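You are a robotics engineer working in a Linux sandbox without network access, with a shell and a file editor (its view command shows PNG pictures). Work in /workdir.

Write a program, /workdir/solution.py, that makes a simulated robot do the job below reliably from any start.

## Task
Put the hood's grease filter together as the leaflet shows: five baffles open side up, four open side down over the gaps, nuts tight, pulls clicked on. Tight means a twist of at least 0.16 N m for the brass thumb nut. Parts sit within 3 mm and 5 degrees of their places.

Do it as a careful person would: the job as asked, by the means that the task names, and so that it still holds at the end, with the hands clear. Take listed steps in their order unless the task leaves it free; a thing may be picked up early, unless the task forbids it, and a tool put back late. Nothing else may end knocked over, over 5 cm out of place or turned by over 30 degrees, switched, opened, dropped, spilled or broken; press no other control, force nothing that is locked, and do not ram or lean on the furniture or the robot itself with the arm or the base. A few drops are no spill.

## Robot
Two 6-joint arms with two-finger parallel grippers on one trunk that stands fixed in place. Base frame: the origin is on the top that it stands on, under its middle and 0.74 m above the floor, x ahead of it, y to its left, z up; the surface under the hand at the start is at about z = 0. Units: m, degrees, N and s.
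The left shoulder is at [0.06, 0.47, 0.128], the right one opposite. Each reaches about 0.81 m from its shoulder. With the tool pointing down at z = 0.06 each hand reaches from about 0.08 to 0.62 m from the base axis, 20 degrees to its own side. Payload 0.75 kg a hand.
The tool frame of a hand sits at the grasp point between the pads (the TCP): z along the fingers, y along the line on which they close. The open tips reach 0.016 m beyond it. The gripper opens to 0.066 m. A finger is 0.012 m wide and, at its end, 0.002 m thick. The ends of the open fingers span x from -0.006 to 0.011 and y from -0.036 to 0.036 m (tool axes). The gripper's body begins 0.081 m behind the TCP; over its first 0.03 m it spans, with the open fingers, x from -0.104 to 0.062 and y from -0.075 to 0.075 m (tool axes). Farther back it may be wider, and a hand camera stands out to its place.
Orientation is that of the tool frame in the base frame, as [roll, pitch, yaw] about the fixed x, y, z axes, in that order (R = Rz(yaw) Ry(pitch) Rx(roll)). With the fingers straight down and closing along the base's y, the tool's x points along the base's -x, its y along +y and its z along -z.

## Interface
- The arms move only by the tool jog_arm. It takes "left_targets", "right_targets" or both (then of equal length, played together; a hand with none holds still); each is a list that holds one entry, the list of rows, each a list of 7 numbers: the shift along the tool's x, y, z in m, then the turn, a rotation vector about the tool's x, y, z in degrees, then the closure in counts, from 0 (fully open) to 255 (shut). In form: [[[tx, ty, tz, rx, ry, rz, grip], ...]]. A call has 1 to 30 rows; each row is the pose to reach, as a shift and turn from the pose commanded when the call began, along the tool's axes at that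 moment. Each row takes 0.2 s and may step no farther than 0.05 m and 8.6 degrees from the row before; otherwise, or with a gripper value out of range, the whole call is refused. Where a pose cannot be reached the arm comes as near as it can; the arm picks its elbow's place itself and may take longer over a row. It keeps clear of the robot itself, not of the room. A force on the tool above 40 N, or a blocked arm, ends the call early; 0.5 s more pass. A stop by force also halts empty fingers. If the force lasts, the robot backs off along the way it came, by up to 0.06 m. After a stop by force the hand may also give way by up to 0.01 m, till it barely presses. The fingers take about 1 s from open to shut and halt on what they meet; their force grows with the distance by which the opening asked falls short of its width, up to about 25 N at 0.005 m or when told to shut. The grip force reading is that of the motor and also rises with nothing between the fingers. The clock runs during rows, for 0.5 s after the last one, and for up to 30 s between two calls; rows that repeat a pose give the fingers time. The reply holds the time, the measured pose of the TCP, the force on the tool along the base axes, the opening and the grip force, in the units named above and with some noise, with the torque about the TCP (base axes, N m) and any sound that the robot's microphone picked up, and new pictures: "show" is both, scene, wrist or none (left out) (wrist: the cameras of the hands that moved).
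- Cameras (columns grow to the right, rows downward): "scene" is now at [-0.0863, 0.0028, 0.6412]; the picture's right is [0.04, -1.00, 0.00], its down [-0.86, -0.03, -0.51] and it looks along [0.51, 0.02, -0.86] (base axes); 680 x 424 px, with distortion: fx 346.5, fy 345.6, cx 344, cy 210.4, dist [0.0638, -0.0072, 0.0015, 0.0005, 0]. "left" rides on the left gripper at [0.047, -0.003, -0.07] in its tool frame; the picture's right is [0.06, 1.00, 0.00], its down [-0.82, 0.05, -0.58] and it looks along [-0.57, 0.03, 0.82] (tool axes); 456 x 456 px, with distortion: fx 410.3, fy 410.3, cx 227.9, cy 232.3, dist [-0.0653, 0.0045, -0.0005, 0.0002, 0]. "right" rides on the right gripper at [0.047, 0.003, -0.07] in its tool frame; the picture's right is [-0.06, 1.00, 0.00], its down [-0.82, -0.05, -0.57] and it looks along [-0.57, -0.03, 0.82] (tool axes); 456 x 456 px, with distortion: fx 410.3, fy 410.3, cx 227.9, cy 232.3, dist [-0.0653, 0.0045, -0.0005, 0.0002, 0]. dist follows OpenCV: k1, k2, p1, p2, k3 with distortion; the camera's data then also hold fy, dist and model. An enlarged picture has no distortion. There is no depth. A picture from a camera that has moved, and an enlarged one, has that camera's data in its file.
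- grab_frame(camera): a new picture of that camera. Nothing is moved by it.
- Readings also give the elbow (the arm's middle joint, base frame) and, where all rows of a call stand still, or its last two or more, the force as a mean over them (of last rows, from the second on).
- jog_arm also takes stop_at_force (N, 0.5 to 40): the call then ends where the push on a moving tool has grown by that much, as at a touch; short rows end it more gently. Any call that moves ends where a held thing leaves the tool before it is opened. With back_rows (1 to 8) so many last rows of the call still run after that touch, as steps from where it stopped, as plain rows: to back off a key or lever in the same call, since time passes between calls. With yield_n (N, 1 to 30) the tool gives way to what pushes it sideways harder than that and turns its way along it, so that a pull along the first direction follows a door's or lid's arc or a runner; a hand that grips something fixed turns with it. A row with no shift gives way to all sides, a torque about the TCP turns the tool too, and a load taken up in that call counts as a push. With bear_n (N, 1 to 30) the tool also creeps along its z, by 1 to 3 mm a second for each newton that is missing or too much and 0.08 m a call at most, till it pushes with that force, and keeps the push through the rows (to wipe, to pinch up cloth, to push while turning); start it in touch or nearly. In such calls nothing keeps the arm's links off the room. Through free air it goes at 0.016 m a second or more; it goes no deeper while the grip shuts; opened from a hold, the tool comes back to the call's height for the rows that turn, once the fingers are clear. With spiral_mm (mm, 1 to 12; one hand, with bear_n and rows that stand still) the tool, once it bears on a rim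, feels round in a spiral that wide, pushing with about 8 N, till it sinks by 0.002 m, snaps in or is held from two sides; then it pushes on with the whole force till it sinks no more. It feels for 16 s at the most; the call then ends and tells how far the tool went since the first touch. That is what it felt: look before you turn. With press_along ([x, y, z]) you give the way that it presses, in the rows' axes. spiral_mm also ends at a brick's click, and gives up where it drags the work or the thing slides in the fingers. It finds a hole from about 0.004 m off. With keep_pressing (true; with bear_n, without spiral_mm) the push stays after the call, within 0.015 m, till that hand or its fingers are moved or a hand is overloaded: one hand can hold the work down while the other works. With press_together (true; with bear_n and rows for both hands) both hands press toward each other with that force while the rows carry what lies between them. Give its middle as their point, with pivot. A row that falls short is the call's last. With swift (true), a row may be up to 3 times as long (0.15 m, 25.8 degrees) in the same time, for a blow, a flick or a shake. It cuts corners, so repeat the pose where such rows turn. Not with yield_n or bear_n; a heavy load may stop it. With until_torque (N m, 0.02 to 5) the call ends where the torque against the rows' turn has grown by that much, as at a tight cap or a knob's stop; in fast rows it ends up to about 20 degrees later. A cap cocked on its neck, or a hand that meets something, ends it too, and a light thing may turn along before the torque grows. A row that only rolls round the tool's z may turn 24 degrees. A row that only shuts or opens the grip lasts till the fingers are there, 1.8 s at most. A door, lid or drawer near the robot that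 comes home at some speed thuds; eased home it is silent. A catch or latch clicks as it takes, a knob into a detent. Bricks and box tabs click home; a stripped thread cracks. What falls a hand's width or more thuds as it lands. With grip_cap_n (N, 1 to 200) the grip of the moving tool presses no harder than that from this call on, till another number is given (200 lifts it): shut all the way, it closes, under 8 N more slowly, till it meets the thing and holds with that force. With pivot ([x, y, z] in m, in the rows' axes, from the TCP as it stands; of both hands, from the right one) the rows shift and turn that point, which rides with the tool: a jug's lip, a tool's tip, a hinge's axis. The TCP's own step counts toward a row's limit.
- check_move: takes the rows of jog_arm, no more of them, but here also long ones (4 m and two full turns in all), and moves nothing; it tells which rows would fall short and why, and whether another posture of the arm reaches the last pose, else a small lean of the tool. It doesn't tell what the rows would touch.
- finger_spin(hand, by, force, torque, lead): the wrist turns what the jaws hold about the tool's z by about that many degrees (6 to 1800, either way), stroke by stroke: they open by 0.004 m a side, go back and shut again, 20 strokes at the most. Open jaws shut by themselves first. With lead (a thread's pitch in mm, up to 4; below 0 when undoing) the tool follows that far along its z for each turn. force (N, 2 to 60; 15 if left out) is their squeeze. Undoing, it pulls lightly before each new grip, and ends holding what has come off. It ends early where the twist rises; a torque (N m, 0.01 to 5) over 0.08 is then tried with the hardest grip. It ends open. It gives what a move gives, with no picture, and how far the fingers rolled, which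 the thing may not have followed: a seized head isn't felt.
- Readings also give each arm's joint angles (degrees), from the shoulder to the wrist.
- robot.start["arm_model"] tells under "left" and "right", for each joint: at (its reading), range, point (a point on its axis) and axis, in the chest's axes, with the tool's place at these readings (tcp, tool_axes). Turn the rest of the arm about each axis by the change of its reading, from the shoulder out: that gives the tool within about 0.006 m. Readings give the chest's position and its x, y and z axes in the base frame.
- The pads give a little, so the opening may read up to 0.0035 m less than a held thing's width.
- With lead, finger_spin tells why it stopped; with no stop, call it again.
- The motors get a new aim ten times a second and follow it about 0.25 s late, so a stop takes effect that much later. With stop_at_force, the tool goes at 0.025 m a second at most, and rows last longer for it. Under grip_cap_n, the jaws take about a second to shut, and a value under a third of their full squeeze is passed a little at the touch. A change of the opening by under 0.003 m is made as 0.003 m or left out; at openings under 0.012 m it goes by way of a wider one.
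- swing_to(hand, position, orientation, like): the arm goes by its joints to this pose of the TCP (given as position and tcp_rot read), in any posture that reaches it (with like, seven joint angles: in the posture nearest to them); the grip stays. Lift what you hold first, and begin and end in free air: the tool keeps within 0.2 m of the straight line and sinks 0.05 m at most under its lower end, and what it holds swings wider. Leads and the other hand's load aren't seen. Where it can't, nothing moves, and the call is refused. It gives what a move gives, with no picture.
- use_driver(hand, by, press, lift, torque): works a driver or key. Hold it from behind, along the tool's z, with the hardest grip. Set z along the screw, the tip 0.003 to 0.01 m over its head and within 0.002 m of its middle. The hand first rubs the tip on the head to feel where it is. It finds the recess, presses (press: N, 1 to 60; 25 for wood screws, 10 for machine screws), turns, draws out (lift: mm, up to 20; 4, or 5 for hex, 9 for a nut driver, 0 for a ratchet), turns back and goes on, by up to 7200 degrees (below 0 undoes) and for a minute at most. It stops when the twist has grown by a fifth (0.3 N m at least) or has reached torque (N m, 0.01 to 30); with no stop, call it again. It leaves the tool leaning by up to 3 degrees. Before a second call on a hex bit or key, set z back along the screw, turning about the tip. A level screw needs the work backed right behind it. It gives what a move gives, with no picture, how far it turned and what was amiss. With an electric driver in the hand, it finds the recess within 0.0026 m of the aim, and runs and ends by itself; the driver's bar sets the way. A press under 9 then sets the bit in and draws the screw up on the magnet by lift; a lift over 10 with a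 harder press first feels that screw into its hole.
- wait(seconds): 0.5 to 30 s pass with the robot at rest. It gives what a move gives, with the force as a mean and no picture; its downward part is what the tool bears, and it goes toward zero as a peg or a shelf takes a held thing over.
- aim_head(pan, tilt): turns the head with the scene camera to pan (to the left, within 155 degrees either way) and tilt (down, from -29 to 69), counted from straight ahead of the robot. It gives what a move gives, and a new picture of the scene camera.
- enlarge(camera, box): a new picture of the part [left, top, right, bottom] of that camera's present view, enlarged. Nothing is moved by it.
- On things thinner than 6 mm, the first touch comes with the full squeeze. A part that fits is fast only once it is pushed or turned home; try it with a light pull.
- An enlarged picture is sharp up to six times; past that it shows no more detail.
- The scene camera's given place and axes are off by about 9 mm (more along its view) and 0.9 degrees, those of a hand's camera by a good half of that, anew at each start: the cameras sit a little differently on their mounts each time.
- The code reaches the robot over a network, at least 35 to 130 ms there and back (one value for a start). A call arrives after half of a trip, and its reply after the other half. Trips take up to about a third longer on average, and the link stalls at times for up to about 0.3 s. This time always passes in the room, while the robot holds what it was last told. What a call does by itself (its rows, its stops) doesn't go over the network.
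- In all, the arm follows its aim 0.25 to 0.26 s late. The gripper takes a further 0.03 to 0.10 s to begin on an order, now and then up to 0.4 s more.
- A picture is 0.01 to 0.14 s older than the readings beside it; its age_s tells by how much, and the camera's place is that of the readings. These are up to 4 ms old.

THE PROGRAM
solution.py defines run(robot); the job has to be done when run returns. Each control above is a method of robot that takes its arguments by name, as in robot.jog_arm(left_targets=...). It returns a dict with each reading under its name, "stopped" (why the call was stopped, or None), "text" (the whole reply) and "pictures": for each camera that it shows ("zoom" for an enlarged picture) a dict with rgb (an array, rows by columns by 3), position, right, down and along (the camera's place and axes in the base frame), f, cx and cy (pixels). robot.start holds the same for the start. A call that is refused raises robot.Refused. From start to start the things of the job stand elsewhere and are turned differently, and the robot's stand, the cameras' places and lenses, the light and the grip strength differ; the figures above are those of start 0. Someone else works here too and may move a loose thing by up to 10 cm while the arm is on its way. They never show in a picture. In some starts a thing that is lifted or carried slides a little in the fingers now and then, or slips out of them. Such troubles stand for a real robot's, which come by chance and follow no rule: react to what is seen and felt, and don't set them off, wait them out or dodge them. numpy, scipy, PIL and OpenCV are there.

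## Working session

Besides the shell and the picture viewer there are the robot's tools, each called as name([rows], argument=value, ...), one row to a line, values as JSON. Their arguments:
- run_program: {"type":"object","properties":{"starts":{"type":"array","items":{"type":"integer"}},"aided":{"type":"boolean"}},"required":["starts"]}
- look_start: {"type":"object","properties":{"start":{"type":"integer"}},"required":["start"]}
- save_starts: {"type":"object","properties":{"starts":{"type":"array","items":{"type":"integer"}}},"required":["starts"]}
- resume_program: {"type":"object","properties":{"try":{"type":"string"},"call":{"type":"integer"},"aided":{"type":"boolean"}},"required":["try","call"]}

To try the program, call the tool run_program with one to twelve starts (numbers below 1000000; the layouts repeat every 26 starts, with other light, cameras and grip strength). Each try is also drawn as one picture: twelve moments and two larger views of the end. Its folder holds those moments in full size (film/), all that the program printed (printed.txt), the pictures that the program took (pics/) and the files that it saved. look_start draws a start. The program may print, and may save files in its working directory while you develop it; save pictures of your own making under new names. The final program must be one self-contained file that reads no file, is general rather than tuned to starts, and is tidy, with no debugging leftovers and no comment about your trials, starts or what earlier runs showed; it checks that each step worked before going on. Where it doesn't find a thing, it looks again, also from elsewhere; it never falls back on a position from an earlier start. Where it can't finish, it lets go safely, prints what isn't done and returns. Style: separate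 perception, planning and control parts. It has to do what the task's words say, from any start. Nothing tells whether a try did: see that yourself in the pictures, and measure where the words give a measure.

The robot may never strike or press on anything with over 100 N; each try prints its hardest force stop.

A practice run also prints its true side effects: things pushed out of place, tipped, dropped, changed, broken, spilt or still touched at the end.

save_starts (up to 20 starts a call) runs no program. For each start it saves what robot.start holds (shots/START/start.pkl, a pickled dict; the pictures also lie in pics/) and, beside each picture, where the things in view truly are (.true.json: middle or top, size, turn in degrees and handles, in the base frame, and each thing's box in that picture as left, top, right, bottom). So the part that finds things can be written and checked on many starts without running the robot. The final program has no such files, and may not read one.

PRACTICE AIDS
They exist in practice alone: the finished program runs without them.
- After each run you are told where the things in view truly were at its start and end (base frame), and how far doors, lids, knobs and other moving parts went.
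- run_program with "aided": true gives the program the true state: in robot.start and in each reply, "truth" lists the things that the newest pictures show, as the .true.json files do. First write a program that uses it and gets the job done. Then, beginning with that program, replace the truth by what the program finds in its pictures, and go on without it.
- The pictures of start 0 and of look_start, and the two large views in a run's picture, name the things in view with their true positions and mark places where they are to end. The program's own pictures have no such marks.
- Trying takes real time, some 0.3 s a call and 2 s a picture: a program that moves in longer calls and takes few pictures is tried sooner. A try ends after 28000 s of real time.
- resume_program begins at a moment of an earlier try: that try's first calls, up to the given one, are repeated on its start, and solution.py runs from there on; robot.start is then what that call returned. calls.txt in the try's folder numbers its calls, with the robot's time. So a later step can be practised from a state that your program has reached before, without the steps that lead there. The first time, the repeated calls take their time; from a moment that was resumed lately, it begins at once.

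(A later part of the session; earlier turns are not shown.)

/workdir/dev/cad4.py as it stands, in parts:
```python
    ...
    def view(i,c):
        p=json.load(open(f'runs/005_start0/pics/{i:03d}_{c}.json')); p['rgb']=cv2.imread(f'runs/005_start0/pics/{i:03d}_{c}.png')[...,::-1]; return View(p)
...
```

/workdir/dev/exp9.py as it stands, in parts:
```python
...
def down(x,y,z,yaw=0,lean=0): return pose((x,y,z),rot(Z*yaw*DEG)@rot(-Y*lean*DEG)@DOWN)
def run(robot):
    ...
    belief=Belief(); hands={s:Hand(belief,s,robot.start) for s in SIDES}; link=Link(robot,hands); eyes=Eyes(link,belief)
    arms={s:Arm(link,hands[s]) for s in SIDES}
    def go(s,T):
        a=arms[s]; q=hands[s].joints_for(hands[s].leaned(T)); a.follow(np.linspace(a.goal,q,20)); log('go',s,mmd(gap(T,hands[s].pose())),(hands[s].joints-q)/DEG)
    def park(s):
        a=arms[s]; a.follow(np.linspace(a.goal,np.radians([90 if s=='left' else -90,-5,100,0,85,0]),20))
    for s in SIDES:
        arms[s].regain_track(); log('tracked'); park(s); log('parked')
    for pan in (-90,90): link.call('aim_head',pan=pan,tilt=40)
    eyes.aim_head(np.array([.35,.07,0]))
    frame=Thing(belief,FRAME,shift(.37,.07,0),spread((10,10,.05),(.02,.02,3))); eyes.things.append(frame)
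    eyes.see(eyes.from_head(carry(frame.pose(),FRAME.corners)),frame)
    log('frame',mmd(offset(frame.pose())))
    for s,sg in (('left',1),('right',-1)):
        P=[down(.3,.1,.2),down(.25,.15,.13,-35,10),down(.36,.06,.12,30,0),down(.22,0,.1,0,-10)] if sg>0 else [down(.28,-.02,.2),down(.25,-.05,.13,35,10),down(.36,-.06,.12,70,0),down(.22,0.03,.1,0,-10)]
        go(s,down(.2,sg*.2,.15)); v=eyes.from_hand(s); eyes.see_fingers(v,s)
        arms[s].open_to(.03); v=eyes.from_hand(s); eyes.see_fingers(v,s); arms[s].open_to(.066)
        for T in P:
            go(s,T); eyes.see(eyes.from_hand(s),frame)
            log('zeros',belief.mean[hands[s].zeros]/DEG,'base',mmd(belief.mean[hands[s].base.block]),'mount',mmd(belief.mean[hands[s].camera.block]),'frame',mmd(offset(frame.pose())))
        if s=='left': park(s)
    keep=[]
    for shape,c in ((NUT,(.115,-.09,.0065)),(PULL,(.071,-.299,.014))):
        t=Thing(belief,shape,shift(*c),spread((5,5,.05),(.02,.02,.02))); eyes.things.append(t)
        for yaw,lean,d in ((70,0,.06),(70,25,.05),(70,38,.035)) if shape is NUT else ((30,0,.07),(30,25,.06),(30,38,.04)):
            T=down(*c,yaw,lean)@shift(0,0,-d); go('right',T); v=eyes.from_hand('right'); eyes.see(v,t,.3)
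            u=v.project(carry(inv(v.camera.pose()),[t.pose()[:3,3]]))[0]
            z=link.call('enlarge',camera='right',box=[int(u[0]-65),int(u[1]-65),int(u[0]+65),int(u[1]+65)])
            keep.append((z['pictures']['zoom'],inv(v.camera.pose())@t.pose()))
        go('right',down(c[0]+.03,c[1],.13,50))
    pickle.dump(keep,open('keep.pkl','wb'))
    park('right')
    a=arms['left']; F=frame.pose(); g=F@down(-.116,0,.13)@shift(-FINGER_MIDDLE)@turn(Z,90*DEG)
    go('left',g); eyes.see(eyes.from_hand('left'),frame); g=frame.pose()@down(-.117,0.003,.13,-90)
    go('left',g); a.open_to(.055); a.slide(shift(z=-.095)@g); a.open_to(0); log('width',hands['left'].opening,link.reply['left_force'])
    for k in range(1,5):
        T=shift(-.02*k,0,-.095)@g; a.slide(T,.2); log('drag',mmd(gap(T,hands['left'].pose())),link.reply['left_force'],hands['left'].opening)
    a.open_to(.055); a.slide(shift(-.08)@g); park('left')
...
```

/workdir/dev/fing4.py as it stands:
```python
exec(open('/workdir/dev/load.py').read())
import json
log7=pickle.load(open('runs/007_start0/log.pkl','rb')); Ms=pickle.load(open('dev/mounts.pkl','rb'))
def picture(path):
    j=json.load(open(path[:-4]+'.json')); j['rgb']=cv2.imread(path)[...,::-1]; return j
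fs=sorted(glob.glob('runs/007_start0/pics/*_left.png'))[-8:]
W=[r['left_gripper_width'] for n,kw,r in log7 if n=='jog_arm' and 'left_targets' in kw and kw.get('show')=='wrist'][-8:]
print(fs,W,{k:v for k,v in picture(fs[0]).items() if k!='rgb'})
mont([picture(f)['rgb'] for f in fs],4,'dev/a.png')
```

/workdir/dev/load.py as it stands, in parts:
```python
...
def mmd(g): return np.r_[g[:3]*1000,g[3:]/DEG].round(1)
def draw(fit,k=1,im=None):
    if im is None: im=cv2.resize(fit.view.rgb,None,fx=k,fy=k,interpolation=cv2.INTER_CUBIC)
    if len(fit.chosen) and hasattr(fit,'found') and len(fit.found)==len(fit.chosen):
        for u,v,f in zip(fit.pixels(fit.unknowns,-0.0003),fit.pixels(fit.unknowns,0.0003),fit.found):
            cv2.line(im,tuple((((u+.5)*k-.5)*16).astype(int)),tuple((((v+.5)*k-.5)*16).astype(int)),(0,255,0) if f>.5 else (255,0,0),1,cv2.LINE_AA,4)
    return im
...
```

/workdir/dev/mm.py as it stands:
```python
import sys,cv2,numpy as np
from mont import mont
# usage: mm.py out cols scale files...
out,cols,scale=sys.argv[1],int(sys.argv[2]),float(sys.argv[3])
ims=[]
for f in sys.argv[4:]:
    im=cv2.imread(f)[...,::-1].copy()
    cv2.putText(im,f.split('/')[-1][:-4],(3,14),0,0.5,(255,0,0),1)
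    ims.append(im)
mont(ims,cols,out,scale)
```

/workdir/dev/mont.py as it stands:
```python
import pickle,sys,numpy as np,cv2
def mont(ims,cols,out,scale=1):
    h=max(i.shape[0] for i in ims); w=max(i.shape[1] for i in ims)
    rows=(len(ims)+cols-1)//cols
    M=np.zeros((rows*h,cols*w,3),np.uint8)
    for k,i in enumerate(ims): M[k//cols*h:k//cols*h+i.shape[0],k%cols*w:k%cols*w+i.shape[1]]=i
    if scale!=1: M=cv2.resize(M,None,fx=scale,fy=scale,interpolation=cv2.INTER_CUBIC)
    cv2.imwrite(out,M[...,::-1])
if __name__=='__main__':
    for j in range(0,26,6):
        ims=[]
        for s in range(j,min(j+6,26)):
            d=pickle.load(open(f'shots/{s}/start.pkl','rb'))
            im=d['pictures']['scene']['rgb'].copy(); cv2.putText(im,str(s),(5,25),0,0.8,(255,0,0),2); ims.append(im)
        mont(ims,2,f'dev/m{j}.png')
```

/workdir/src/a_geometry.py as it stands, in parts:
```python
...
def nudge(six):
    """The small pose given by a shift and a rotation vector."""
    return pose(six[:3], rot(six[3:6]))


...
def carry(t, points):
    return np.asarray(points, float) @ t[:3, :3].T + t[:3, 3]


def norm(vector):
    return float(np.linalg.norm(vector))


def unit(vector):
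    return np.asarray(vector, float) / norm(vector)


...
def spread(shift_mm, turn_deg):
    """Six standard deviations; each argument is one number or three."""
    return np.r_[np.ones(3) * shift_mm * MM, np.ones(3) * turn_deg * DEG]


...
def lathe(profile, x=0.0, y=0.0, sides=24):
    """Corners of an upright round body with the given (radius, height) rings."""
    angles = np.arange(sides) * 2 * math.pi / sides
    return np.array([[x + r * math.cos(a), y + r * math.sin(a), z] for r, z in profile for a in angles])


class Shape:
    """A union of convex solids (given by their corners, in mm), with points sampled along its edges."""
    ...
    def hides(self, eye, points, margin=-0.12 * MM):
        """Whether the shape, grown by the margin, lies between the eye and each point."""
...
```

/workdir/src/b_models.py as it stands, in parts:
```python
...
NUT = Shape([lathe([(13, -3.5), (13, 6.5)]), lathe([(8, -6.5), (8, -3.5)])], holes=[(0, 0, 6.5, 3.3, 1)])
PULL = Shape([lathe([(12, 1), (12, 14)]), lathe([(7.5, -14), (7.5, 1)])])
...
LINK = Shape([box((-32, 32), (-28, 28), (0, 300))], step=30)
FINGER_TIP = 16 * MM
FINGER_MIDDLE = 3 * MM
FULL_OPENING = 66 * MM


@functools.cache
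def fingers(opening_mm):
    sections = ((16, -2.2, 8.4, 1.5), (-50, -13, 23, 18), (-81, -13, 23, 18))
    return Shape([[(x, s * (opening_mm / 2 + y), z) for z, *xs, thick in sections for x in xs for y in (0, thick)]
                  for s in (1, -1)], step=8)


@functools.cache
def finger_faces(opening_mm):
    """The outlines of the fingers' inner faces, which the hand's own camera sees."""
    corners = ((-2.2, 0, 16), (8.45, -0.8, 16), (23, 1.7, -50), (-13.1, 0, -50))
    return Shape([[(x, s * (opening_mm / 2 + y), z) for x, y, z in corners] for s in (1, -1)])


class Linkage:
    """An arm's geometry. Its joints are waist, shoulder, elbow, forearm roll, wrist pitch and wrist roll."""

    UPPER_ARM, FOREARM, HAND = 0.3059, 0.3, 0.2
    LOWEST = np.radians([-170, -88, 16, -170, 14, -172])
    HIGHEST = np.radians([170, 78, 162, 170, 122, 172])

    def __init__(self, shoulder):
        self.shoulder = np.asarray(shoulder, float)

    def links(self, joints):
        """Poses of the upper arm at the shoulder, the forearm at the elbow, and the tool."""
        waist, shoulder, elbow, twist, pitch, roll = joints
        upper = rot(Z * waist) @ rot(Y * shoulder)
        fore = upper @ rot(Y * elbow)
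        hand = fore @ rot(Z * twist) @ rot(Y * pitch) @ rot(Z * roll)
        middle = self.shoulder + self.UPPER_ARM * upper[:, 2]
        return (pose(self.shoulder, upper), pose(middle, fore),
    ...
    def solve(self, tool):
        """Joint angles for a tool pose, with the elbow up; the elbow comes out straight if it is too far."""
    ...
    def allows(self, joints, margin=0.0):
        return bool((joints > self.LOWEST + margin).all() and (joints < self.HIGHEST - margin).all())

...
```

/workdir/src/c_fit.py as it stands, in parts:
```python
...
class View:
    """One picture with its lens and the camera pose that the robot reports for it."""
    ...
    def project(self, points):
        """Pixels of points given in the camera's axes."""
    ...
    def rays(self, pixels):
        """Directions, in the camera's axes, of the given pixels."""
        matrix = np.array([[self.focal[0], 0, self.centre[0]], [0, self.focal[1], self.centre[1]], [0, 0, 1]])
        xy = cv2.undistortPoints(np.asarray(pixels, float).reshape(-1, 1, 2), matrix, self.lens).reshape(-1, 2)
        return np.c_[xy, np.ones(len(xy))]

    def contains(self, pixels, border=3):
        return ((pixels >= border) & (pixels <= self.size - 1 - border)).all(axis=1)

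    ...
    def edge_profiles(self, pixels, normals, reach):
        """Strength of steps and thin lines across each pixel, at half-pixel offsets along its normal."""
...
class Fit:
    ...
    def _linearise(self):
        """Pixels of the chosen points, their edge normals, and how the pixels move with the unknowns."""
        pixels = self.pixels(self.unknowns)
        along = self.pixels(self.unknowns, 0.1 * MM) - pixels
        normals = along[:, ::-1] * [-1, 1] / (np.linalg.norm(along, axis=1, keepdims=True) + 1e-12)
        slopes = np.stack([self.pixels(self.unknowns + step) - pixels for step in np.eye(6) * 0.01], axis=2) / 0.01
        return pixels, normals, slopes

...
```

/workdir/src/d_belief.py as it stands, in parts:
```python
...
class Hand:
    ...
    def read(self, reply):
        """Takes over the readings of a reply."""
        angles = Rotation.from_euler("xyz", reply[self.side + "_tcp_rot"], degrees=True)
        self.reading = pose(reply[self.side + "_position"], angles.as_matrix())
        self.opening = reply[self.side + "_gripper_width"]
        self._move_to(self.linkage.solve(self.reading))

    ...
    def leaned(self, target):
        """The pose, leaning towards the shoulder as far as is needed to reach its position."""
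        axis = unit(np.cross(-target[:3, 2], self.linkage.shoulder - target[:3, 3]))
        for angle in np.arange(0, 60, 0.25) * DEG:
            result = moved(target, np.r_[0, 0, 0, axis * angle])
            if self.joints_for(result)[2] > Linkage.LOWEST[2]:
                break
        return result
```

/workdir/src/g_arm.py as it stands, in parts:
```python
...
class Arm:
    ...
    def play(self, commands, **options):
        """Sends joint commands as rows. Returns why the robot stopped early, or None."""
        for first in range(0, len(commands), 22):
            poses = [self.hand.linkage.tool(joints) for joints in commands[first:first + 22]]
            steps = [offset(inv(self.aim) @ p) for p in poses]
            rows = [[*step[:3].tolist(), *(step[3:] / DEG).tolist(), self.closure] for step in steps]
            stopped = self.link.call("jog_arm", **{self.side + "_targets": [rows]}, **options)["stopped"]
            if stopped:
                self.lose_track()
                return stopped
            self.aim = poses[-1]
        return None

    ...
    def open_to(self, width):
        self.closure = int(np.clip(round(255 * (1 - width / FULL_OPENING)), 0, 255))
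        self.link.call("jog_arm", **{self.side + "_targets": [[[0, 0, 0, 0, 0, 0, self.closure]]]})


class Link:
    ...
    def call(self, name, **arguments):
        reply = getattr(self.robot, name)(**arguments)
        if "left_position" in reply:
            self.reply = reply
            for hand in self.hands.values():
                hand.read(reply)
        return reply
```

View /workdir/dev/a.png

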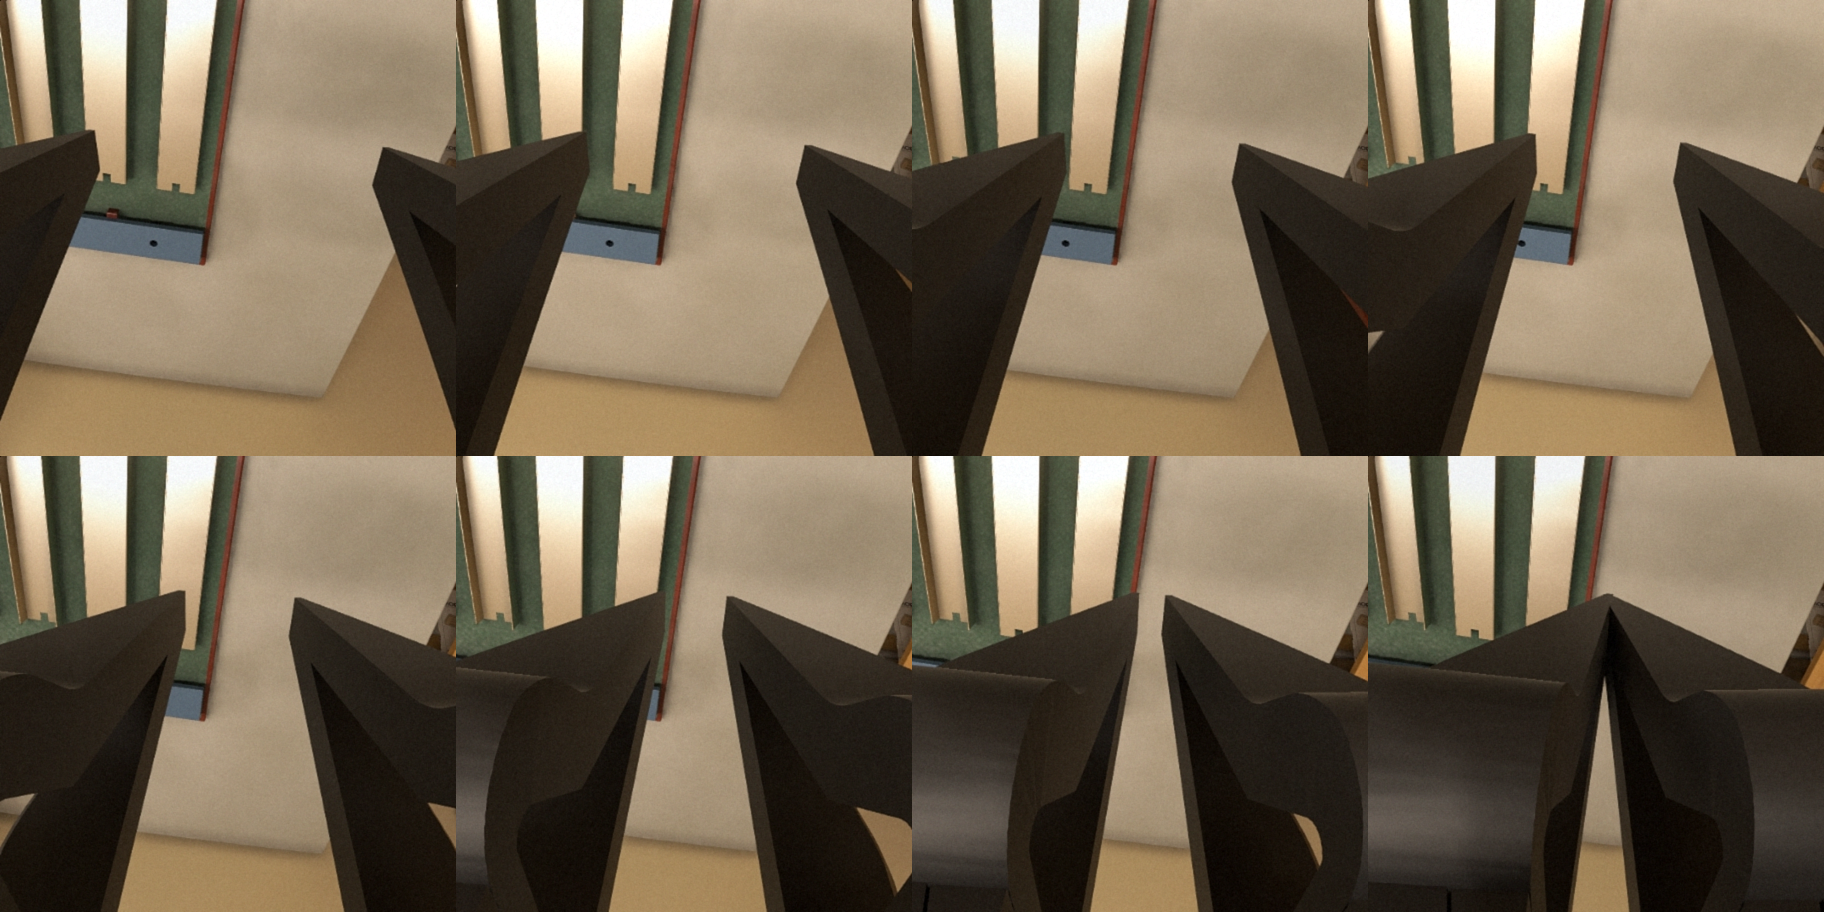

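```bash
cd /workdir; cat >> dev/fing4.py <<'E'
def lines(g,w):
    P=[];T=[]
    for s in (1,-1):
        A,B,C,D=[np.array([g[2*k],s*(w/2+g[2*k+1]),z]) for k,z in enumerate((16,16,-50,-50))]
        for a,b,n,lim in ((A,B,6,1),(A,D,30,1),(B,C,30,.55)):
            for t in (np.arange(n)+.5)/n:
                if t<lim: P.append(a+t*(b-a)); T.append(unit(b-a))
    return np.array(P)*MM,np.array(T)
groups=[('left',[(View(picture(f)),w*1000) for f,w in zip(fs[:-1],W)])]
for c,names in (('left',('011','013')),('right',('026','028'))):
    F=sorted(glob.glob(f'runs/009_start0/pics/*_{c}.png'))[1:3]; groups.append((c,[(View(picture(f)),w) for f,w in zip(F,(66,30))]))
groups+=[(c,[(View(pickle.load(open(f'shots/{s}/start.pkl','rb'))['pictures'][c]),66)]) for s in range(1,26) for c in SIDES]
g=np.array([-2.2,0,8.45,-.8,23,1.7,-13.1,1.0]); dev=spread((3,3,6),.35); xs=[]
for c,vs in groups:
    f=Fit(vs[0][0],finger_faces(66),lambda u: inv(Ms[c]@nudge(u*dev)),lambda u:[]); xs.append(f.unknowns if f.support>.7 else None)
def px(g,u,c,v,w,a=0):
    P,T=lines(g,w); return v.project(carry(inv(Ms[c]@nudge(u*dev)),P+a*T))
for it,reach in enumerate((12,10,8,5,4,3,3,2,2)):
    H=np.diag([.1]*8); b=np.zeros(8); back=[]; res=[]
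    for (c,vs),u in zip(groups,xs):
        if u is None: back.append(None); continue
        Js=[];Gs=[];ms=[]
        for v,w in vs:
            p=px(g,u,c,v,w); t=px(g,u,c,v,w,1e-4)-p; n=t[:,::-1]*[-1,1]/np.linalg.norm(t,axis=1)[:,None]; ok=v.contains(p,8)
            o,st=v.edge_profiles(p,n,reach); k=st[:,1:-1].argmax(1)+1; r=np.arange(len(p)); m=o[k]+.25*np.clip((st[r,k-1]-st[r,k+1])/(st[r,k-1]-2*st[r,k]+st[r,k+1]-1e-9),-1,1); ok&=st.max(1)>.15
            Js.append(np.stack([((px(g,u+e*.01,c,v,w)-p)*n).sum(1)/.01 for e in np.eye(6)],1)[ok]); Gs.append(np.stack([((px(g+e*.01,u,c,v,w)-p)*n).sum(1)/.01 for e in np.eye(8)],1)[ok]); ms.append(m[ok])
        J,G,m=np.vstack(Js),np.vstack(Gs),np.concatenate(ms); w=1/(1+(m/reach*3)**2)*.3; res.append(np.sqrt((m**2).mean()))
        A=J.T@(J*w[:,None])+np.eye(6); B=J.T@(G*w[:,None]); bx=J.T@(w*m)-u
        H+=G.T@(G*w[:,None])-B.T@np.linalg.solve(A,B); b+=G.T@(w*m)-B.T@np.linalg.solve(A,bx); back.append((A,B,bx))
    d=np.linalg.solve(H,b); g=g+d
    xs=[u if k is None else u+np.linalg.solve(k[0],k[2]-k[1]@d) for u,k in zip(xs,back)]
    U=np.array([u for u in xs if u is not None])*dev
    print(g.round(2),np.round(res[:3],2),np.median(res).round(2),mmd(U.mean(0)),mmd(U.std(0)),len(U))
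print([mmd(u*dev) for u in xs[:3]])
E
python3 dev/fing4.py
```

```text
['runs/007_start0/pics/147_left.png', 'runs/007_start0/pics/148_left.png', 'runs/007_start0/pics/149_left.png', 'runs/007_start0/pics/150_left.png', 'runs/007_start0/pics/151_left.png', 'runs/007_start0/pics/152_left.png', 'runs/007_start0/pics/153_left.png', 'runs/007_start0/pics/155_left.png'] [0.066, 0.0499, 0.04, 0.033, 0.025, 0.014, 0.006, 0.0] {'position': [0.2525, 0.5465, 0.3184], 'right': [-0.0582, 0.9983, -0.0047], 'down': [0.8229, 0.0506, 0.5659], 'along': [0.5652, 0.0291, -0.8244], 'f': 410.3, 'cx': 227.9, 'cy': 232.3, 'fy': 410.3, 'dist': [-0.0653, 0.0045, -0.0005, 0.0002, 0], 'model': 'radial', 'age_s': 0.096}
[ -1.09  -0.28   9.7   -0.35  23.5    1.95 -21.94   5.07] [5.63 4.68 5.02] 4.23 [-0.5  0.1 -1.1 -0.  -0.  -0. ] [3.2 3.2 6.  0.2 0.2 0.2] 52
[ -1.16  -0.17   9.82  -0.15  23.28   2.15 -25.03   6.54] [3.54 2.87 3.46] 2.88 [-0.5  0.2 -1.4 -0.  -0.   0. ] [3.3 3.2 6.  0.2 0.2 0.3] 52
[ -1.24  -0.13   9.84  -0.11  22.98   2.28 -25.49   6.73] [2.44 2.36 2.78] 2.3 [-0.5  0.2 -1.5 -0.  -0.   0. ] [3.3 3.2 6.  0.2 0.2 0.3] 52
[ -1.27  -0.11   9.78  -0.1   22.55   2.67 -25.48   6.73] [1.5  1.63 1.76] 1.57 [-0.5  0.2 -1.5 -0.  -0.   0. ] [3.3 3.2 6.  0.1 0.1 0.2] 52
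[ -1.27  -0.12   9.69  -0.1   22.1    3.34 -25.5    6.73] [1.29 1.33 1.48] 1.29 [-0.5  0.2 -1.4 -0.  -0.   0. ] [3.3 3.2 5.9 0.1 0.1 0.2] 52
[ -1.28  -0.12   9.59  -0.11  21.52   4.35 -25.54   6.74] [1.02 1.1  1.14] 1.05 [-0.5  0.2 -1.4 -0.  -0.   0. ] [3.2 3.3 5.9 0.1 0.1 0.2] 52
[ -1.28  -0.12   9.48  -0.1   20.89   5.59 -25.53   6.74] [0.96 1.07 1.12] 1.02 [-0.5  0.2 -1.4 -0.  -0.   0. ] [3.2 3.3 5.9 0.1 0.1 0.2] 52
[ -1.28  -0.11   9.35  -0.09  20.51   6.46 -25.54   6.74] [0.67 0.77 0.76] 0.73 [-0.5  0.2 -1.4 -0.  -0.   0. ] [3.2 3.3 5.9 0.1 0.1 0.2] 52
[ -1.29  -0.11   9.23  -0.09  20.33   7.04 -25.53   6.74] [0.65 0.72 0.77] 0.7 [-0.5  0.2 -1.4 -0.  -0.   0. ] [3.2 3.3 5.9 0.1 0.1 0.2] 52
[array([-1.6,  3.4,  0.3,  0.1, -0.4, -0.1]), array([-1.8,  3.4,  0.2, -0. , -0.3, -0.1]), array([ 6.4, -5.7, -3.1,  0.1,  0. ,  0. ])]
```

```bash
cd /workdir; python3 - <<'E'
s=open('src/b_models.py').read()
a=s.index('FINGER_TIP ='); b=s.index('class Linkage')
s=s[:a]+'''FINGER_TIP = 16 * MM
FINGER_MIDDLE = 4 * MM
FULL_OPENING = 66 * MM


@functools.cache
def fingers(opening_mm):
    sections = ((16, (-1.3, 9.2), (0, 1.5)), (-50, (-25.5, 20.3), (6.8, 22)), (-81, (-25.5, 25), (10, 30)))
    return Shape([[(x, s * (opening_mm / 2 + y), z) for z, xs, ys in sections for x in xs for y in ys]
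                  for s in (1, -1)], step=8)


@functools.cache
def finger_faces(opening_mm):
    """The outlines of the fingers' inner faces, which the hand's own camera sees."""
    corners = ((-1.3, -0.1, 16), (9.2, -0.1, 16), (20.3, 7, -50), (-25.5, 6.7, -50))
    return Shape([[(x, s * (opening_mm / 2 + y), z) for x, y, z in corners] for s in (1, -1)])


'''+s[b:]
s=s.replace('''    LOWEST = np.radians([-170, -88, 16, -170, 14, -172])
    HIGHEST = np.radians([170, 78, 162, 170, 122, 172])

    def __init__(self, shoulder):
        self.shoulder = np.asarray(shoulder, float)
''','''    WAIST_INWARD, WAIST_OUTWARD, STRAIGHTEST = 75.5 * DEG, 63.5 * DEG, 16 * DEG

    def __init__(self, shoulder):
        self.shoulder = np.asarray(shoulder, float)
        self.outward = math.copysign(1, shoulder[1])
        waist = sorted([self.outward * self.WAIST_OUTWARD, -self.outward * self.WAIST_INWARD])
        self.lowest = np.r_[waist[0], -88 * DEG, self.STRAIGHTEST, np.radians([-170, 14, -172])]
        self.highest = np.r_[waist[1], np.radians([78, 162, 170, 122, 172])]
''').replace("(joints > self.LOWEST + margin).all() and (joints < self.HIGHEST - margin).all()","(joints > self.lowest + margin).all() and (joints < self.highest - margin).all()")
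open('src/b_models.py','w').write(s)
s=open('src/d_belief.py').read()
s=s.replace("Linkage.LOWEST[2]","Linkage.STRAIGHTEST")
open('src/d_belief.py','w').write(s)
s=open('src/g_arm.py').read()
s=s.replace('''            stopped = self.link.call("jog_arm", **{self.side + "_targets": [rows]}, **options)["stopped"]
''','''            reply = self.link.call("jog_arm", **{self.side + "_targets": [rows]}, **options)
            stopped = reply["stopped"] or ("out of reach" in reply["text"] and "out of reach")
''')
open('src/g_arm.py','w').write(s)
E
cat > dev/t1.py <<'E'
exec(open('/workdir/dev/fing4.py').read().split('print(fs')[0])
ims=[];dev=spread((3,3,6),.35)
for f,w in list(zip(fs,W))[:7:2]:
    v=View(picture(f)); F=Fit(v,finger_faces(round(w*1000)),lambda u: inv(Ms['left']@nudge(u*dev)),lambda u:[]); print(F.support,mmd(F.unknowns*dev))
    im=draw(F); g=np.array([(x,y) for x in range(0,456,6) for y in range(0,456,6)]); T=Ms['left']@nudge(F.unknowns*dev)
    h=fingers(round(w*1000)).hides(T[:3,3],carry(T,v.rays(g)*.3),1.5*MM)
    for x,y in g[h]: im[y,x]=(255,255,0)
    ims.append(im)
mont(ims,4,'dev/a.png')
E
python3 dev/t1.py
```

```text
0.9634827181721798 [-2.1  3.4  0.3  0.1 -0.1 -0.2]
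0.868146578134849 [-1.9  3.5  0.5  0.2 -0.2 -0.2]
0.7248819853699957 [-1.7  3.9 -0.2  0.1 -0.3 -0.1]
0.7765932607498983 [-1.8  1.5  7.1  0.1 -0.1 -0.1]
```

View /workdir/dev/a.png

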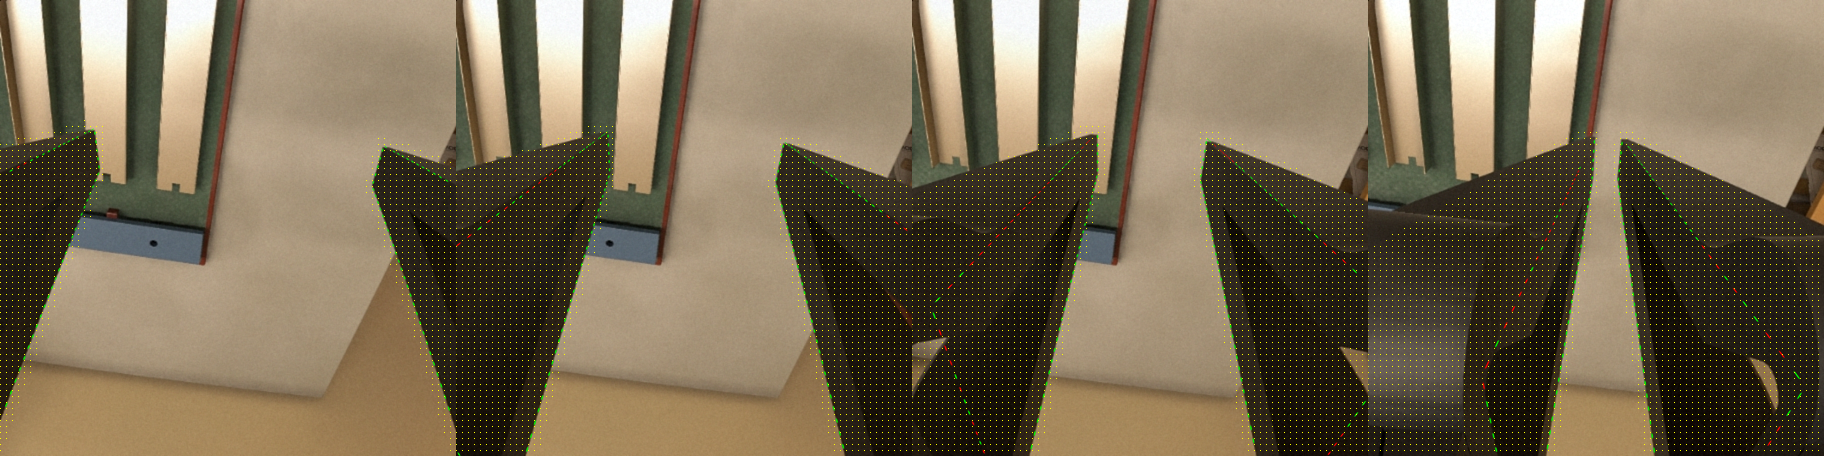

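```bash
cd /workdir; sed -i 's/(-50, (-25.5, 20.3), (6.8, 22)), (-81, (-25.5, 25), (10, 30)))/(-50, (-25.5, 25), (6.8, 25)), (-81, (-25.5, 28), (10, 34)))/' src/b_models.py
python3 - <<'E'
s=open('dev/exp9.py').read()
s=s.replace("90 if s=='left' else -90","60 if s=='left' else -60").replace("    for pan in (-90,90): link.call('aim_head',pan=pan,tilt=40)\n","")
s=s.replace("arms[s].open_to(.03);","arms[s].open_to(.05);").replace("go(s,down(.2,sg*.2,.15))","go(s,down(.22,sg*.2,.15))")
s=s.replace("down(.22,0,.1,0,-10)","down(.24,0.05,.1,0,-10)").replace("down(.22,0.03,.1,0,-10)","down(.24,0.0,.1,0,-10)")
s=s.replace("for shape,c in ((NUT,(.115,-.09,.0065)),(PULL,(.071,-.299,.014))):","for shape,c in ((NUT,(.279,-.489,.0065)),(PULL,(.39,-.34,.023))):\n        go('right',down(c[0],c[1],.13,0))")
s=s.replace("((70,0,.06),(70,25,.05),(70,38,.035)) if shape is NUT else ((30,0,.07),(30,25,.06),(30,38,.04))","((0,0,.06),(0,25,.06),(0,40,.06))")
s=s.replace("go('right',down(c[0]+.03,c[1],.13,50))","go('right',down(c[0],c[1],.13,0))")
open('solution.py','w').write(s)
E
```

```text
(no output)
```

run_program(starts=[0])

```text
start 0: the program ran to its end; ended at 99 s after 72 calls; force stops 0; side effects: none; picture: runs/012_start0/film.png
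truly, at the start (base frame, m): filter frame middle [0.37, 0.07, 0.025], turned -90.0 degrees; filter baffle middle [0.33, 0.511, 0.016], turned 90.0 degrees; filter baffle middle [0.33, 0.453, 0.016], turned 90.0 degrees; filter baffle middle [0.33, 0.395, 0.016], turned -90.0 degrees; filter baffle middle [0.33, 0.337, 0.016], turned 90.0 degrees; filter baffle middle [0.33, 0.279, 0.016], turned -90.0 degrees; filter baffle middle [0.323, -0.12, 0.016], turned 90.0 degrees; filter baffle middle [0.323, -0.176, 0.016], turned -90.0 degrees; filter baffle middle [0.323, -0.232, 0.016], turned 90.0 degrees; filter baffle middle [0.324, -0.288, 0.016], turned 90.0 degrees; blue clamp bar middle [0.493, 0.395, 0.021], turned -90.0 degrees; blue clamp bar middle [0.486, -0.245, 0.021], turned -90.0 degrees; black pull middle [0.39, -0.34, 0.023], turned 90.0 degrees; black pull middle [0.071, -0.299, 0.014], turned -29.0 degrees; brass thumb nut middle [0.279, -0.489, 0.007], turned -25.0 degrees; brass thumb nut middle [0.115, -0.09, 0.007], turned -2.0 degrees
truly, at the end (base frame, m): filter frame middle [0.302, 0.076, 0.025], turned -89.0 degrees; filter baffle middle [0.33, 0.511, 0.016], turned 90.0 degrees; filter baffle middle [0.33, 0.453, 0.016], turned 90.0 degrees; filter baffle middle [0.33, 0.395, 0.016], turned -90.0 degrees; filter baffle middle [0.33, 0.337, 0.016], turned 90.0 degrees; filter baffle middle [0.33, 0.279, 0.016], turned -90.0 degrees; filter baffle middle [0.323, -0.12, 0.016], turned 90.0 degrees; filter baffle middle [0.323, -0.176, 0.016], turned -90.0 degrees; filter baffle middle [0.323, -0.232, 0.016], turned 90.0 degrees; filter baffle middle [0.324, -0.288, 0.016], turned 90.0 degrees; blue clamp bar middle [0.493, 0.395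, 0.021], turned -90.0 degrees; blue clamp bar middle [0.486, -0.245, 0.021], turned -90.0 degrees; black pull middle [0.39, -0.34, 0.023], turned 90.0 degrees; black pull middle [0.071, -0.299, 0.014], turned -29.0 degrees; brass thumb nut middle [0.279, -0.489, 0.007], turned -25.0 degrees; brass thumb nut middle [0.115, -0.09, 0.007], turned -2.0 degrees
```

```bash
cd /workdir; cut -c1-220 runs/012_start0/log.txt; python3 dev/mm.py dev/a.png 3 1 $(ls runs/012_start0/pics/*zoom.png | tail -7 | head -6)
```

```text
[1 1s] tracked
[2 6s] parked
[3 6s] tracked
[4 10s] parked
[6 12s]   fit 001 frame sup 0.84 ext 291 |u| 1.0 [ 7.6 -5.6  2.1 -0.4 -0.3  0.4] 0.17s
[6 12s] frame [373.3  69.5   0.   -0.   -0.    0.4]
[7 16s] go left [ 0.1 -1.2  1.1 -0.4 -0.3 -0. ] [-0.13 -0.18 -0.02  0.06 -0.3  -0.15]
[8 16s]   fit 002 other sup 0.95 ext 29 |u| 1.6 [ 3.2  2.6  1.8 -0.1 -0.1  0.1] 0.06s
[10 17s]   fit 003 other sup 0.90 ext 33 |u| 1.1 [ 0.  -0.1  0.1 -0.1 -0.1 -0.1] 0.05s
[12 20s] go left [-0.2  0.1 -0.  -0.1  0.  -0.1] [ 0.01 -0.1   0.15 -0.05 -0.13  0.11]
[13 20s]   fit 004 frame sup 0.81 ext 265 |u| 1.7 [ 2.7  3.5 -1.8  2.2 -0.6 -5.5] 0.17s
[13 20s] zeros [ 0.34 -0.32  0.04 -1.65 -1.32 -4.9 ] base [-1.4  0.7 -1.1 -0.  -0.   0. ] mount [-2.4  3.8  0.2  0.2 -0.2 -0.1] frame [374.7  67.8   0.   -0.   -0.    0.2]
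[14 22s] go left [ 1.4 -1.2  0.8  0.1 -0.3 -0.1] [-0.04  0.2  -0.39  0.3   0.12 -0.09]
[15 22s]   fit 005 frame sup 0.83 ext 272 |u| 1.8 [-1.   1.   0.  -0.2 -0.3 -0.3] 0.10s
[15 22s] zeros [ 0.48  0.1  -1.12 -1.81 -0.32 -4.84] base [-1.6  0.6 -2.8  0.  -0.   0. ] mount [-2.3  3.8  0.2  0.2 -0.2 -0.1] frame [374.9  67.7   0.   -0.   -0.    0.2]
[16 25s] go left [-0.6  0.   1.1 -0.1 -0.1 -0.1] [-0.04 -0.22  0.16 -0.05 -0.07  0.08]
[17 25s]   fit 006 frame sup 0.80 ext 246 |u| 0.9 [-0.9  0.2 -0.1  0.1  0.   0.1] 0.10s
[17 25s] zeros [ 0.67  0.06 -0.98 -1.91 -0.47 -4.55] base [-1.9  0.  -2.5  0.1 -0.1  0. ] mount [-2.4  3.9  0.2  0.2 -0.2 -0.1] frame [375.2  67.9   0.   -0.   -0.    0.1]
[18 27s] go left [ 0.9 -1.  -0.5 -0.1 -0.  -0.1] [ 0.06  0.2  -0.23 -0.04 -0.12  0.16]
[19 27s]   fit 007 frame sup 0.81 ext 159 |u| 0.8 [-0.4  0.4 -0.5  0.1  0.1  0. ] 0.09s
[19 27s] zeros [ 0.63  0.13 -1.05 -1.82 -0.45 -4.62] base [-1.9  0.1 -2.6  0.  -0.   0. ] mount [-2.3  3.8  0.2  0.2 -0.2 -0.1] frame [375.3  67.8   0.   -0.   -0.    0.1]
[21 36s] go right [ 1.3  0.5  0.7  0.3 -0.1 -0.2] [-0.2  -0.03 -0.1   0.07 -0.17 -0.02]
[22 36s]   fit 008 other sup 0.86 ext 30 |u| 3.0 [-6.5 -6.6 -1.2  0.2 -0.2  0. ] 0.06s
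[24 38s]   fit 009 other sup 0.85 ext 32 |u| 1.1 [-0.  -0.1 -0.   0.  -0.1 -0.1] 0.04s
[26 41s] go right [ 0.6 -0.8  0.9 -0.1 -0.2 -0.1] [-0.01 -0.09 -0.02 -0.23  0.11  0.05]
[27 41s]   fit 010 frame sup 0.80 ext 275 |u| 2.6 [18.8 -8.6 -4.1 -4.3 -5.3  3.1] 0.16s
[27 41s] zeros [-1.79 -0.74 -0.05  6.55 -0.68  2.03] base [ 0.4 -3.2 -0.8  0.1  0.1 -0.1] mount [ 6.  -5.8 -3.   0.4  0.2  0.2] frame [375.4  70.    0.   -0.   -0.    0.2]
[28 43s] go right [ 0.9  1.1 -0.1 -0.1 -0.   0.1] [-0.03  0.3  -0.43 -0.05  0.19 -0.11]
[29 43s]   fit 011 frame sup 0.76 ext 288 |u| 1.6 [ 0.4 -0.8 -2.3 -0.1  0.1 -0.1] 0.12s
[29 43s] zeros [-1.79 -0.22 -0.4   6.4  -0.93  1.91] base [-0.4 -4.2  2.8  0.1  0.2 -0.1] mount [ 6.1 -5.7 -3.   0.4  0.2  0.2] frame [376.1  71.1  -0.    0.   -0.    0.3]
[30 45s] go right [ 0.7 -0.5  0.8  0.1 -0.2 -0.2] [-0.05 -0.19  0.08 -0.12 -0.11  0.14]
[31 45s]   fit 012 frame sup 0.73 ext 267 |u| 1.6 [-1.2 -0.7  0.5 -0.2  0.2  0.1] 0.11s
[31 45s] zeros [-1.66  0.07 -0.72  6.4  -1.02  2.04] base [-0.2 -5.6  3.1  0.2  0.3 -0.1] mount [ 6.3 -5.8 -3.   0.4  0.   0.2] frame [375.9  71.5  -0.    0.   -0.    0.3]
[32 48s] go right [ 0.4 -0.2  1.7 -0.1 -0.1  0.3] [ 0.    0.02 -0.34 -0.19  0.32 -0.12]
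[33 48s]   fit 013 frame sup 0.74 ext 191 |u| 1.9 [-0.6 -0.4  1.5 -0.1 -0.   0. ] 0.10s
[33 48s] zeros [-1.82  0.08 -0.75  6.51 -1.04  1.84] base [-0.6 -5.3  2.4  0.1  0.1 -0.1] mount [ 6.2 -5.7 -3.   0.5  0.1  0.2] frame [376.2  71.6  -0.    0.   -0.    0.3]
[34 52s] go right [ 1.1  0.   0.1 -0.3 -0.1  0.2] [ 0.23  0.26 -0.13 -0.27 -0.19  0.12]
[35 54s] go right [ 0.9 -0.5  0.4 -0.1 -0.3  0.3] [-0.03 -0.06 -0.04 -0.13 -0.18 -0.22]
[36 54s]   fit 014 nut sup 0.77 ext 60 |u| 1.7 [ 8.1 -0.3 -2.   0.1  0.2  0.2] 0.06s
[38 56s] go right [ 0.5 -0.3  0.2 -0.3 -0.2  0.1] [ 0.21 -0.06  0.05 -0.5  -0.27  0.34]
[39 56s]   fit 015 nut sup 0.62 ext 59 |u| 1.3 [ 0.9 -0.3  1.2 -0.1 -0.2 -0. ] 0.04s
[41 57s] TEXT jog_arm ["right hand out of reach, approached as far as the arm can: row 3 (row 3: the arm would meet the robot's body; short by 0.005 m and 5.0 degrees)"]
[41 57s] go right [9.2 3.1 5.7 0.9 9.9 1. ] [  4.57   8.7   -8.4  -13.97   7.89  16.32]
[42 57s]   fit 016 nut sup 0.60 ext 60 |u| 0.9 [ 0.1 -0.4  0.1 -0.1 -0.  -0. ] 0.05s
[44 59s] go right [-1.9 -1.7 -2.  -0.   0.1 -0.4] [-0.4  -0.15  0.54 -0.03 -0.2   0.04]
[45 61s] go right [-0.6 -2.3 -0.9  0.1  0.2 -0.2] [-0.4  -0.12  0.33  0.21 -0.07 -0.3 ]
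[46 63s] go right [-1.1 -1.9 -0.9  0.2 -0.  -0.6] [-0.28 -0.27  0.56  0.15 -0.37  0.25]
[47 63s]   fit 017 pull sup 0.72 ext 62 |u| 0.9 [ 4.  -1.  -0.4 -0.1 -0.   0. ] 0.05s
[49 65s] go right [-0.8  0.1 -1.9  0.2  0.1 -0.3] [ 0.03  0.13  0.26  0.01 -0.34  0.46]
[50 65s]   fit 018 pull sup 0.58 ext 72 |u| 0.6 [ 0.5 -0.   0.3 -0.  -0.1  0. ] 0.04s
[52 66s] go right [-1.2  0.4 -2.1  0.3  0.2 -0.3] [ 0.16  0.27  0.19 -0.28 -0.1   1.03]
[53 66s]   fit 019 pull sup 0.64 ext 71 |u| 0.8 [ 0.9  0.   0.5 -0.1 -0.2 -0.1] 0.04s
[55 69s] go right [-0.7 -0.  -1.1 -0.1 -0.1 -0.3] [ 0.08 -0.08  0.35 -0.05 -0.32  0.45]
[58 78s] go left [ 0.5  0.   1.  -0.1 -0.1 -0.1] [ 0.03 -0.11 -0.03  0.07 -0.02  0.09]
[59 78s]   fit 020 frame sup 0.83 ext 232 |u| 1.0 [ 1.  -0.1  0.4 -0.  -0.3 -0.1] 0.11s
[60 80s] go left [ 2.9 -0.3 -0.8 -0.  -0.   0. ] [ 0.31  0.31 -0.31  0.02 -0.04  0.25]
[63 84s] width 0.0377 [-1.5, -1.4, 7.3]
[64 85s] drag [10.7  2.2  0.7 -0.1 -0.6  0.4] [7.9, -7.2, -0.8] 0.0377
[65 87s] drag [12.6  3.1  0.4 -0.1 -0.6  1.1] [5.8, -6.7, -2.8] 0.0377
[66 88s] drag [13.6  2.7  0.5 -0.2 -0.7  1.4] [6.7, -6.1, -3.4] 0.0377
[67 90s] drag [13.4  2.7  0.3 -0.1 -0.7  1.4] [4.5, -5.0, -3.6] 0.0377
[72 99s]   fit 021 frame sup 0.81 ext 304 |u| 0.9 [ 6.5  5.5 -0.2  0.  -0.   0.7] 0.16s
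[72 99s] frame [305.3  76.1   0.   -0.    0.    0.8]
```

View /workdir/dev/a.png

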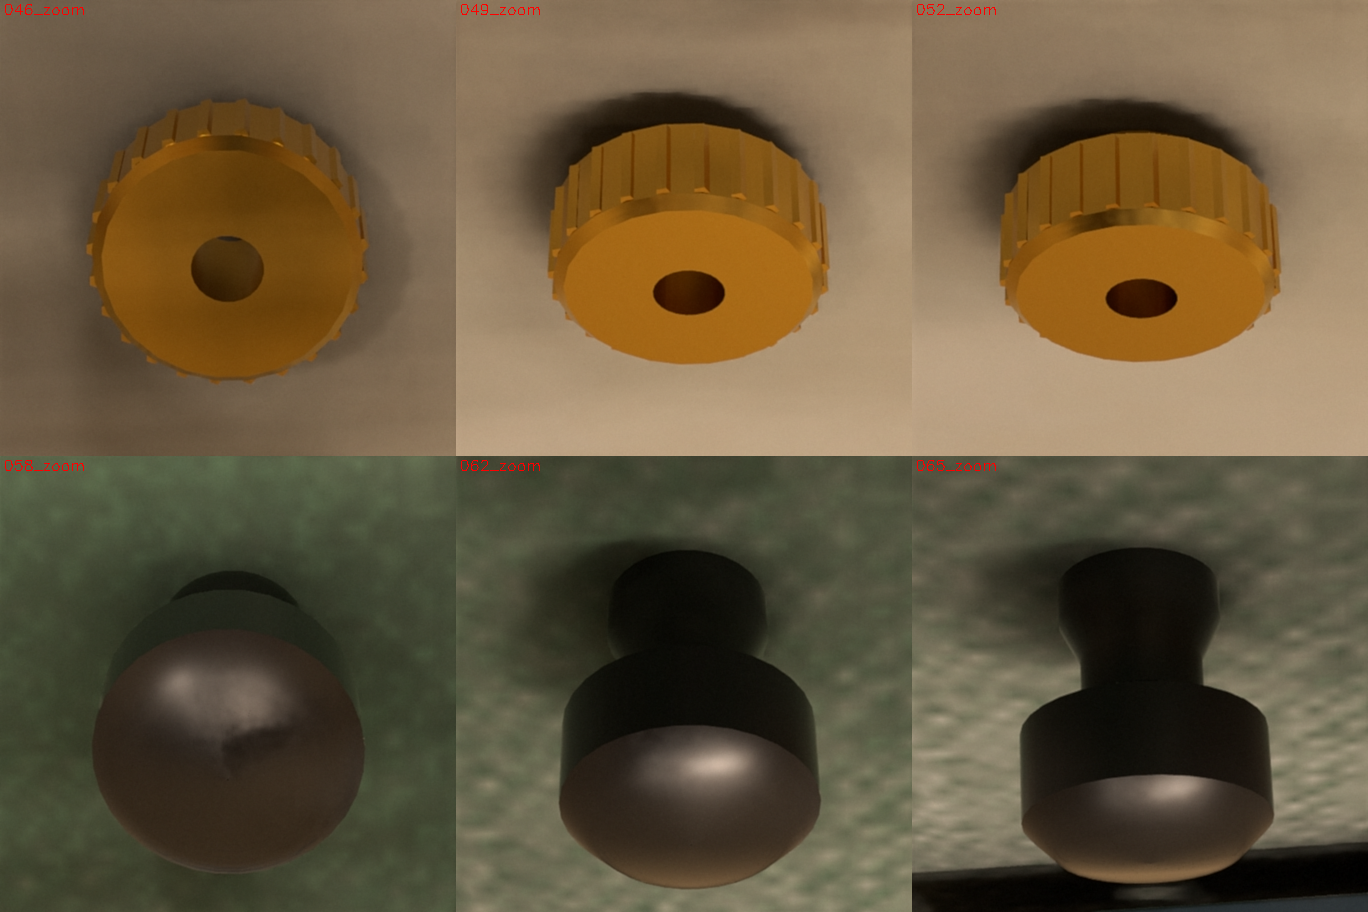

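```bash
cd /workdir
cat > dev/t2.py <<'E'
exec(open('/workdir/dev/load.py').read())
keep=pickle.load(open('runs/012_start0/keep.pkl','rb'))
def nut(g): return Shape([lathe([(g[0],g[1]),(g[0],g[2]),(g[3],6.5)]),lathe([(8,-6.5),(8,g[1])])],holes=[(0,0,6.5,g[4],1)],step=1)
def pull(g): return Shape([lathe([(g[0],g[1]),(g[0],g[2]),(g[3],g[4]),(4,14)]),lathe([(g[5],-14),(g[5],g[6]),(g[7],g[8])]),lathe([(g[7],g[8]),(g[7],g[1])])],step=1)
ims=[]
from scipy.optimize import minimize
for make,g,K in ((nut,[12.5,-3.5,5.5,11.6,3.2],keep[:3]),(pull,[12,1,10,9,12.5,7.7,-7,5.8,-3],keep[3:])):
    g=np.array(g,float); Vs=[View(dict(p,rgb=cv2.resize(p['rgb'],None,fx=.5,fy=.5,interpolation=cv2.INTER_AREA),f=p['f']/2,cx=p['cx']/2,cy=p['cy']/2)) for p,T in K]; dev=spread((1,1,.4),.1)
    def fits(g):
        S=make(g); return [Fit(v,S,lambda u,T=T:T@nudge(u*dev),lambda u:[]) for v,(p,T) in zip(Vs,K)]
    def score(g):
        tot=0
        for f in fits(g):
            px,n,_=f._linearise(); o,st=f.view.edge_profiles(px,n,1); s=st[:,2]; tot+=(s/(s+.1)).mean()
        return tot
    best=score(g)
    for step in (.8,.4,.2):
        for k in range(len(g)):
            for d in (step,-step):
                while True:
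                    h=g.copy(); h[k]+=d; s=score(h)
                    if s>best+1e-3: g,best=h,s
                    else: break
        print(g,best,flush=True)
    F=fits(g); print([(round(f.support,2),mmd(f.unknowns*dev)) for f in F]); ims+=[draw(f,2) for f in F]
mont(ims,3,'dev/a.png')
E
OMP_NUM_THREADS=1 python3 dev/t2.py
```

```text
[13.3 -2.7  5.5 10.8  3.2] 2.105221959724757
[13.3 -2.7  5.5 10.8  3.6] 2.112917679719562
[13.3 -2.9  5.5 11.2  3.4] 2.1334497417490064
[(0.78, array([ 0.9, -0.2, -0. ,  0. ,  0. ,  0. ])), (0.87, array([ 1.1, -0.1,  0.2, -0. ,  0. ,  0. ])), (0.86, array([ 1. , -0.4,  0.3, -0. ,  0. ,  0. ]))]
[12.   0.2 10.   9.  12.5  7.7 -7.8  5.  -2.2] 1.4187957409982626
[12.4  1.  10.8  8.2 12.5  8.5 -7.8  5.  -2.2] 1.8464481630912704
[12.4  1.8 11.2  8.2 12.5  8.5 -7.8  5.  -1.4] 1.980122856722899
[(0.89, array([ 1.5, -0.2,  0.3, -0. , -0. ,  0. ])), (0.84, array([ 3.3, -0.4,  0.6, -0. ,  0. , -0. ])), (0.75, array([ 3.2, -0.2,  1.6, -0. ,  0. , -0. ]))]
```

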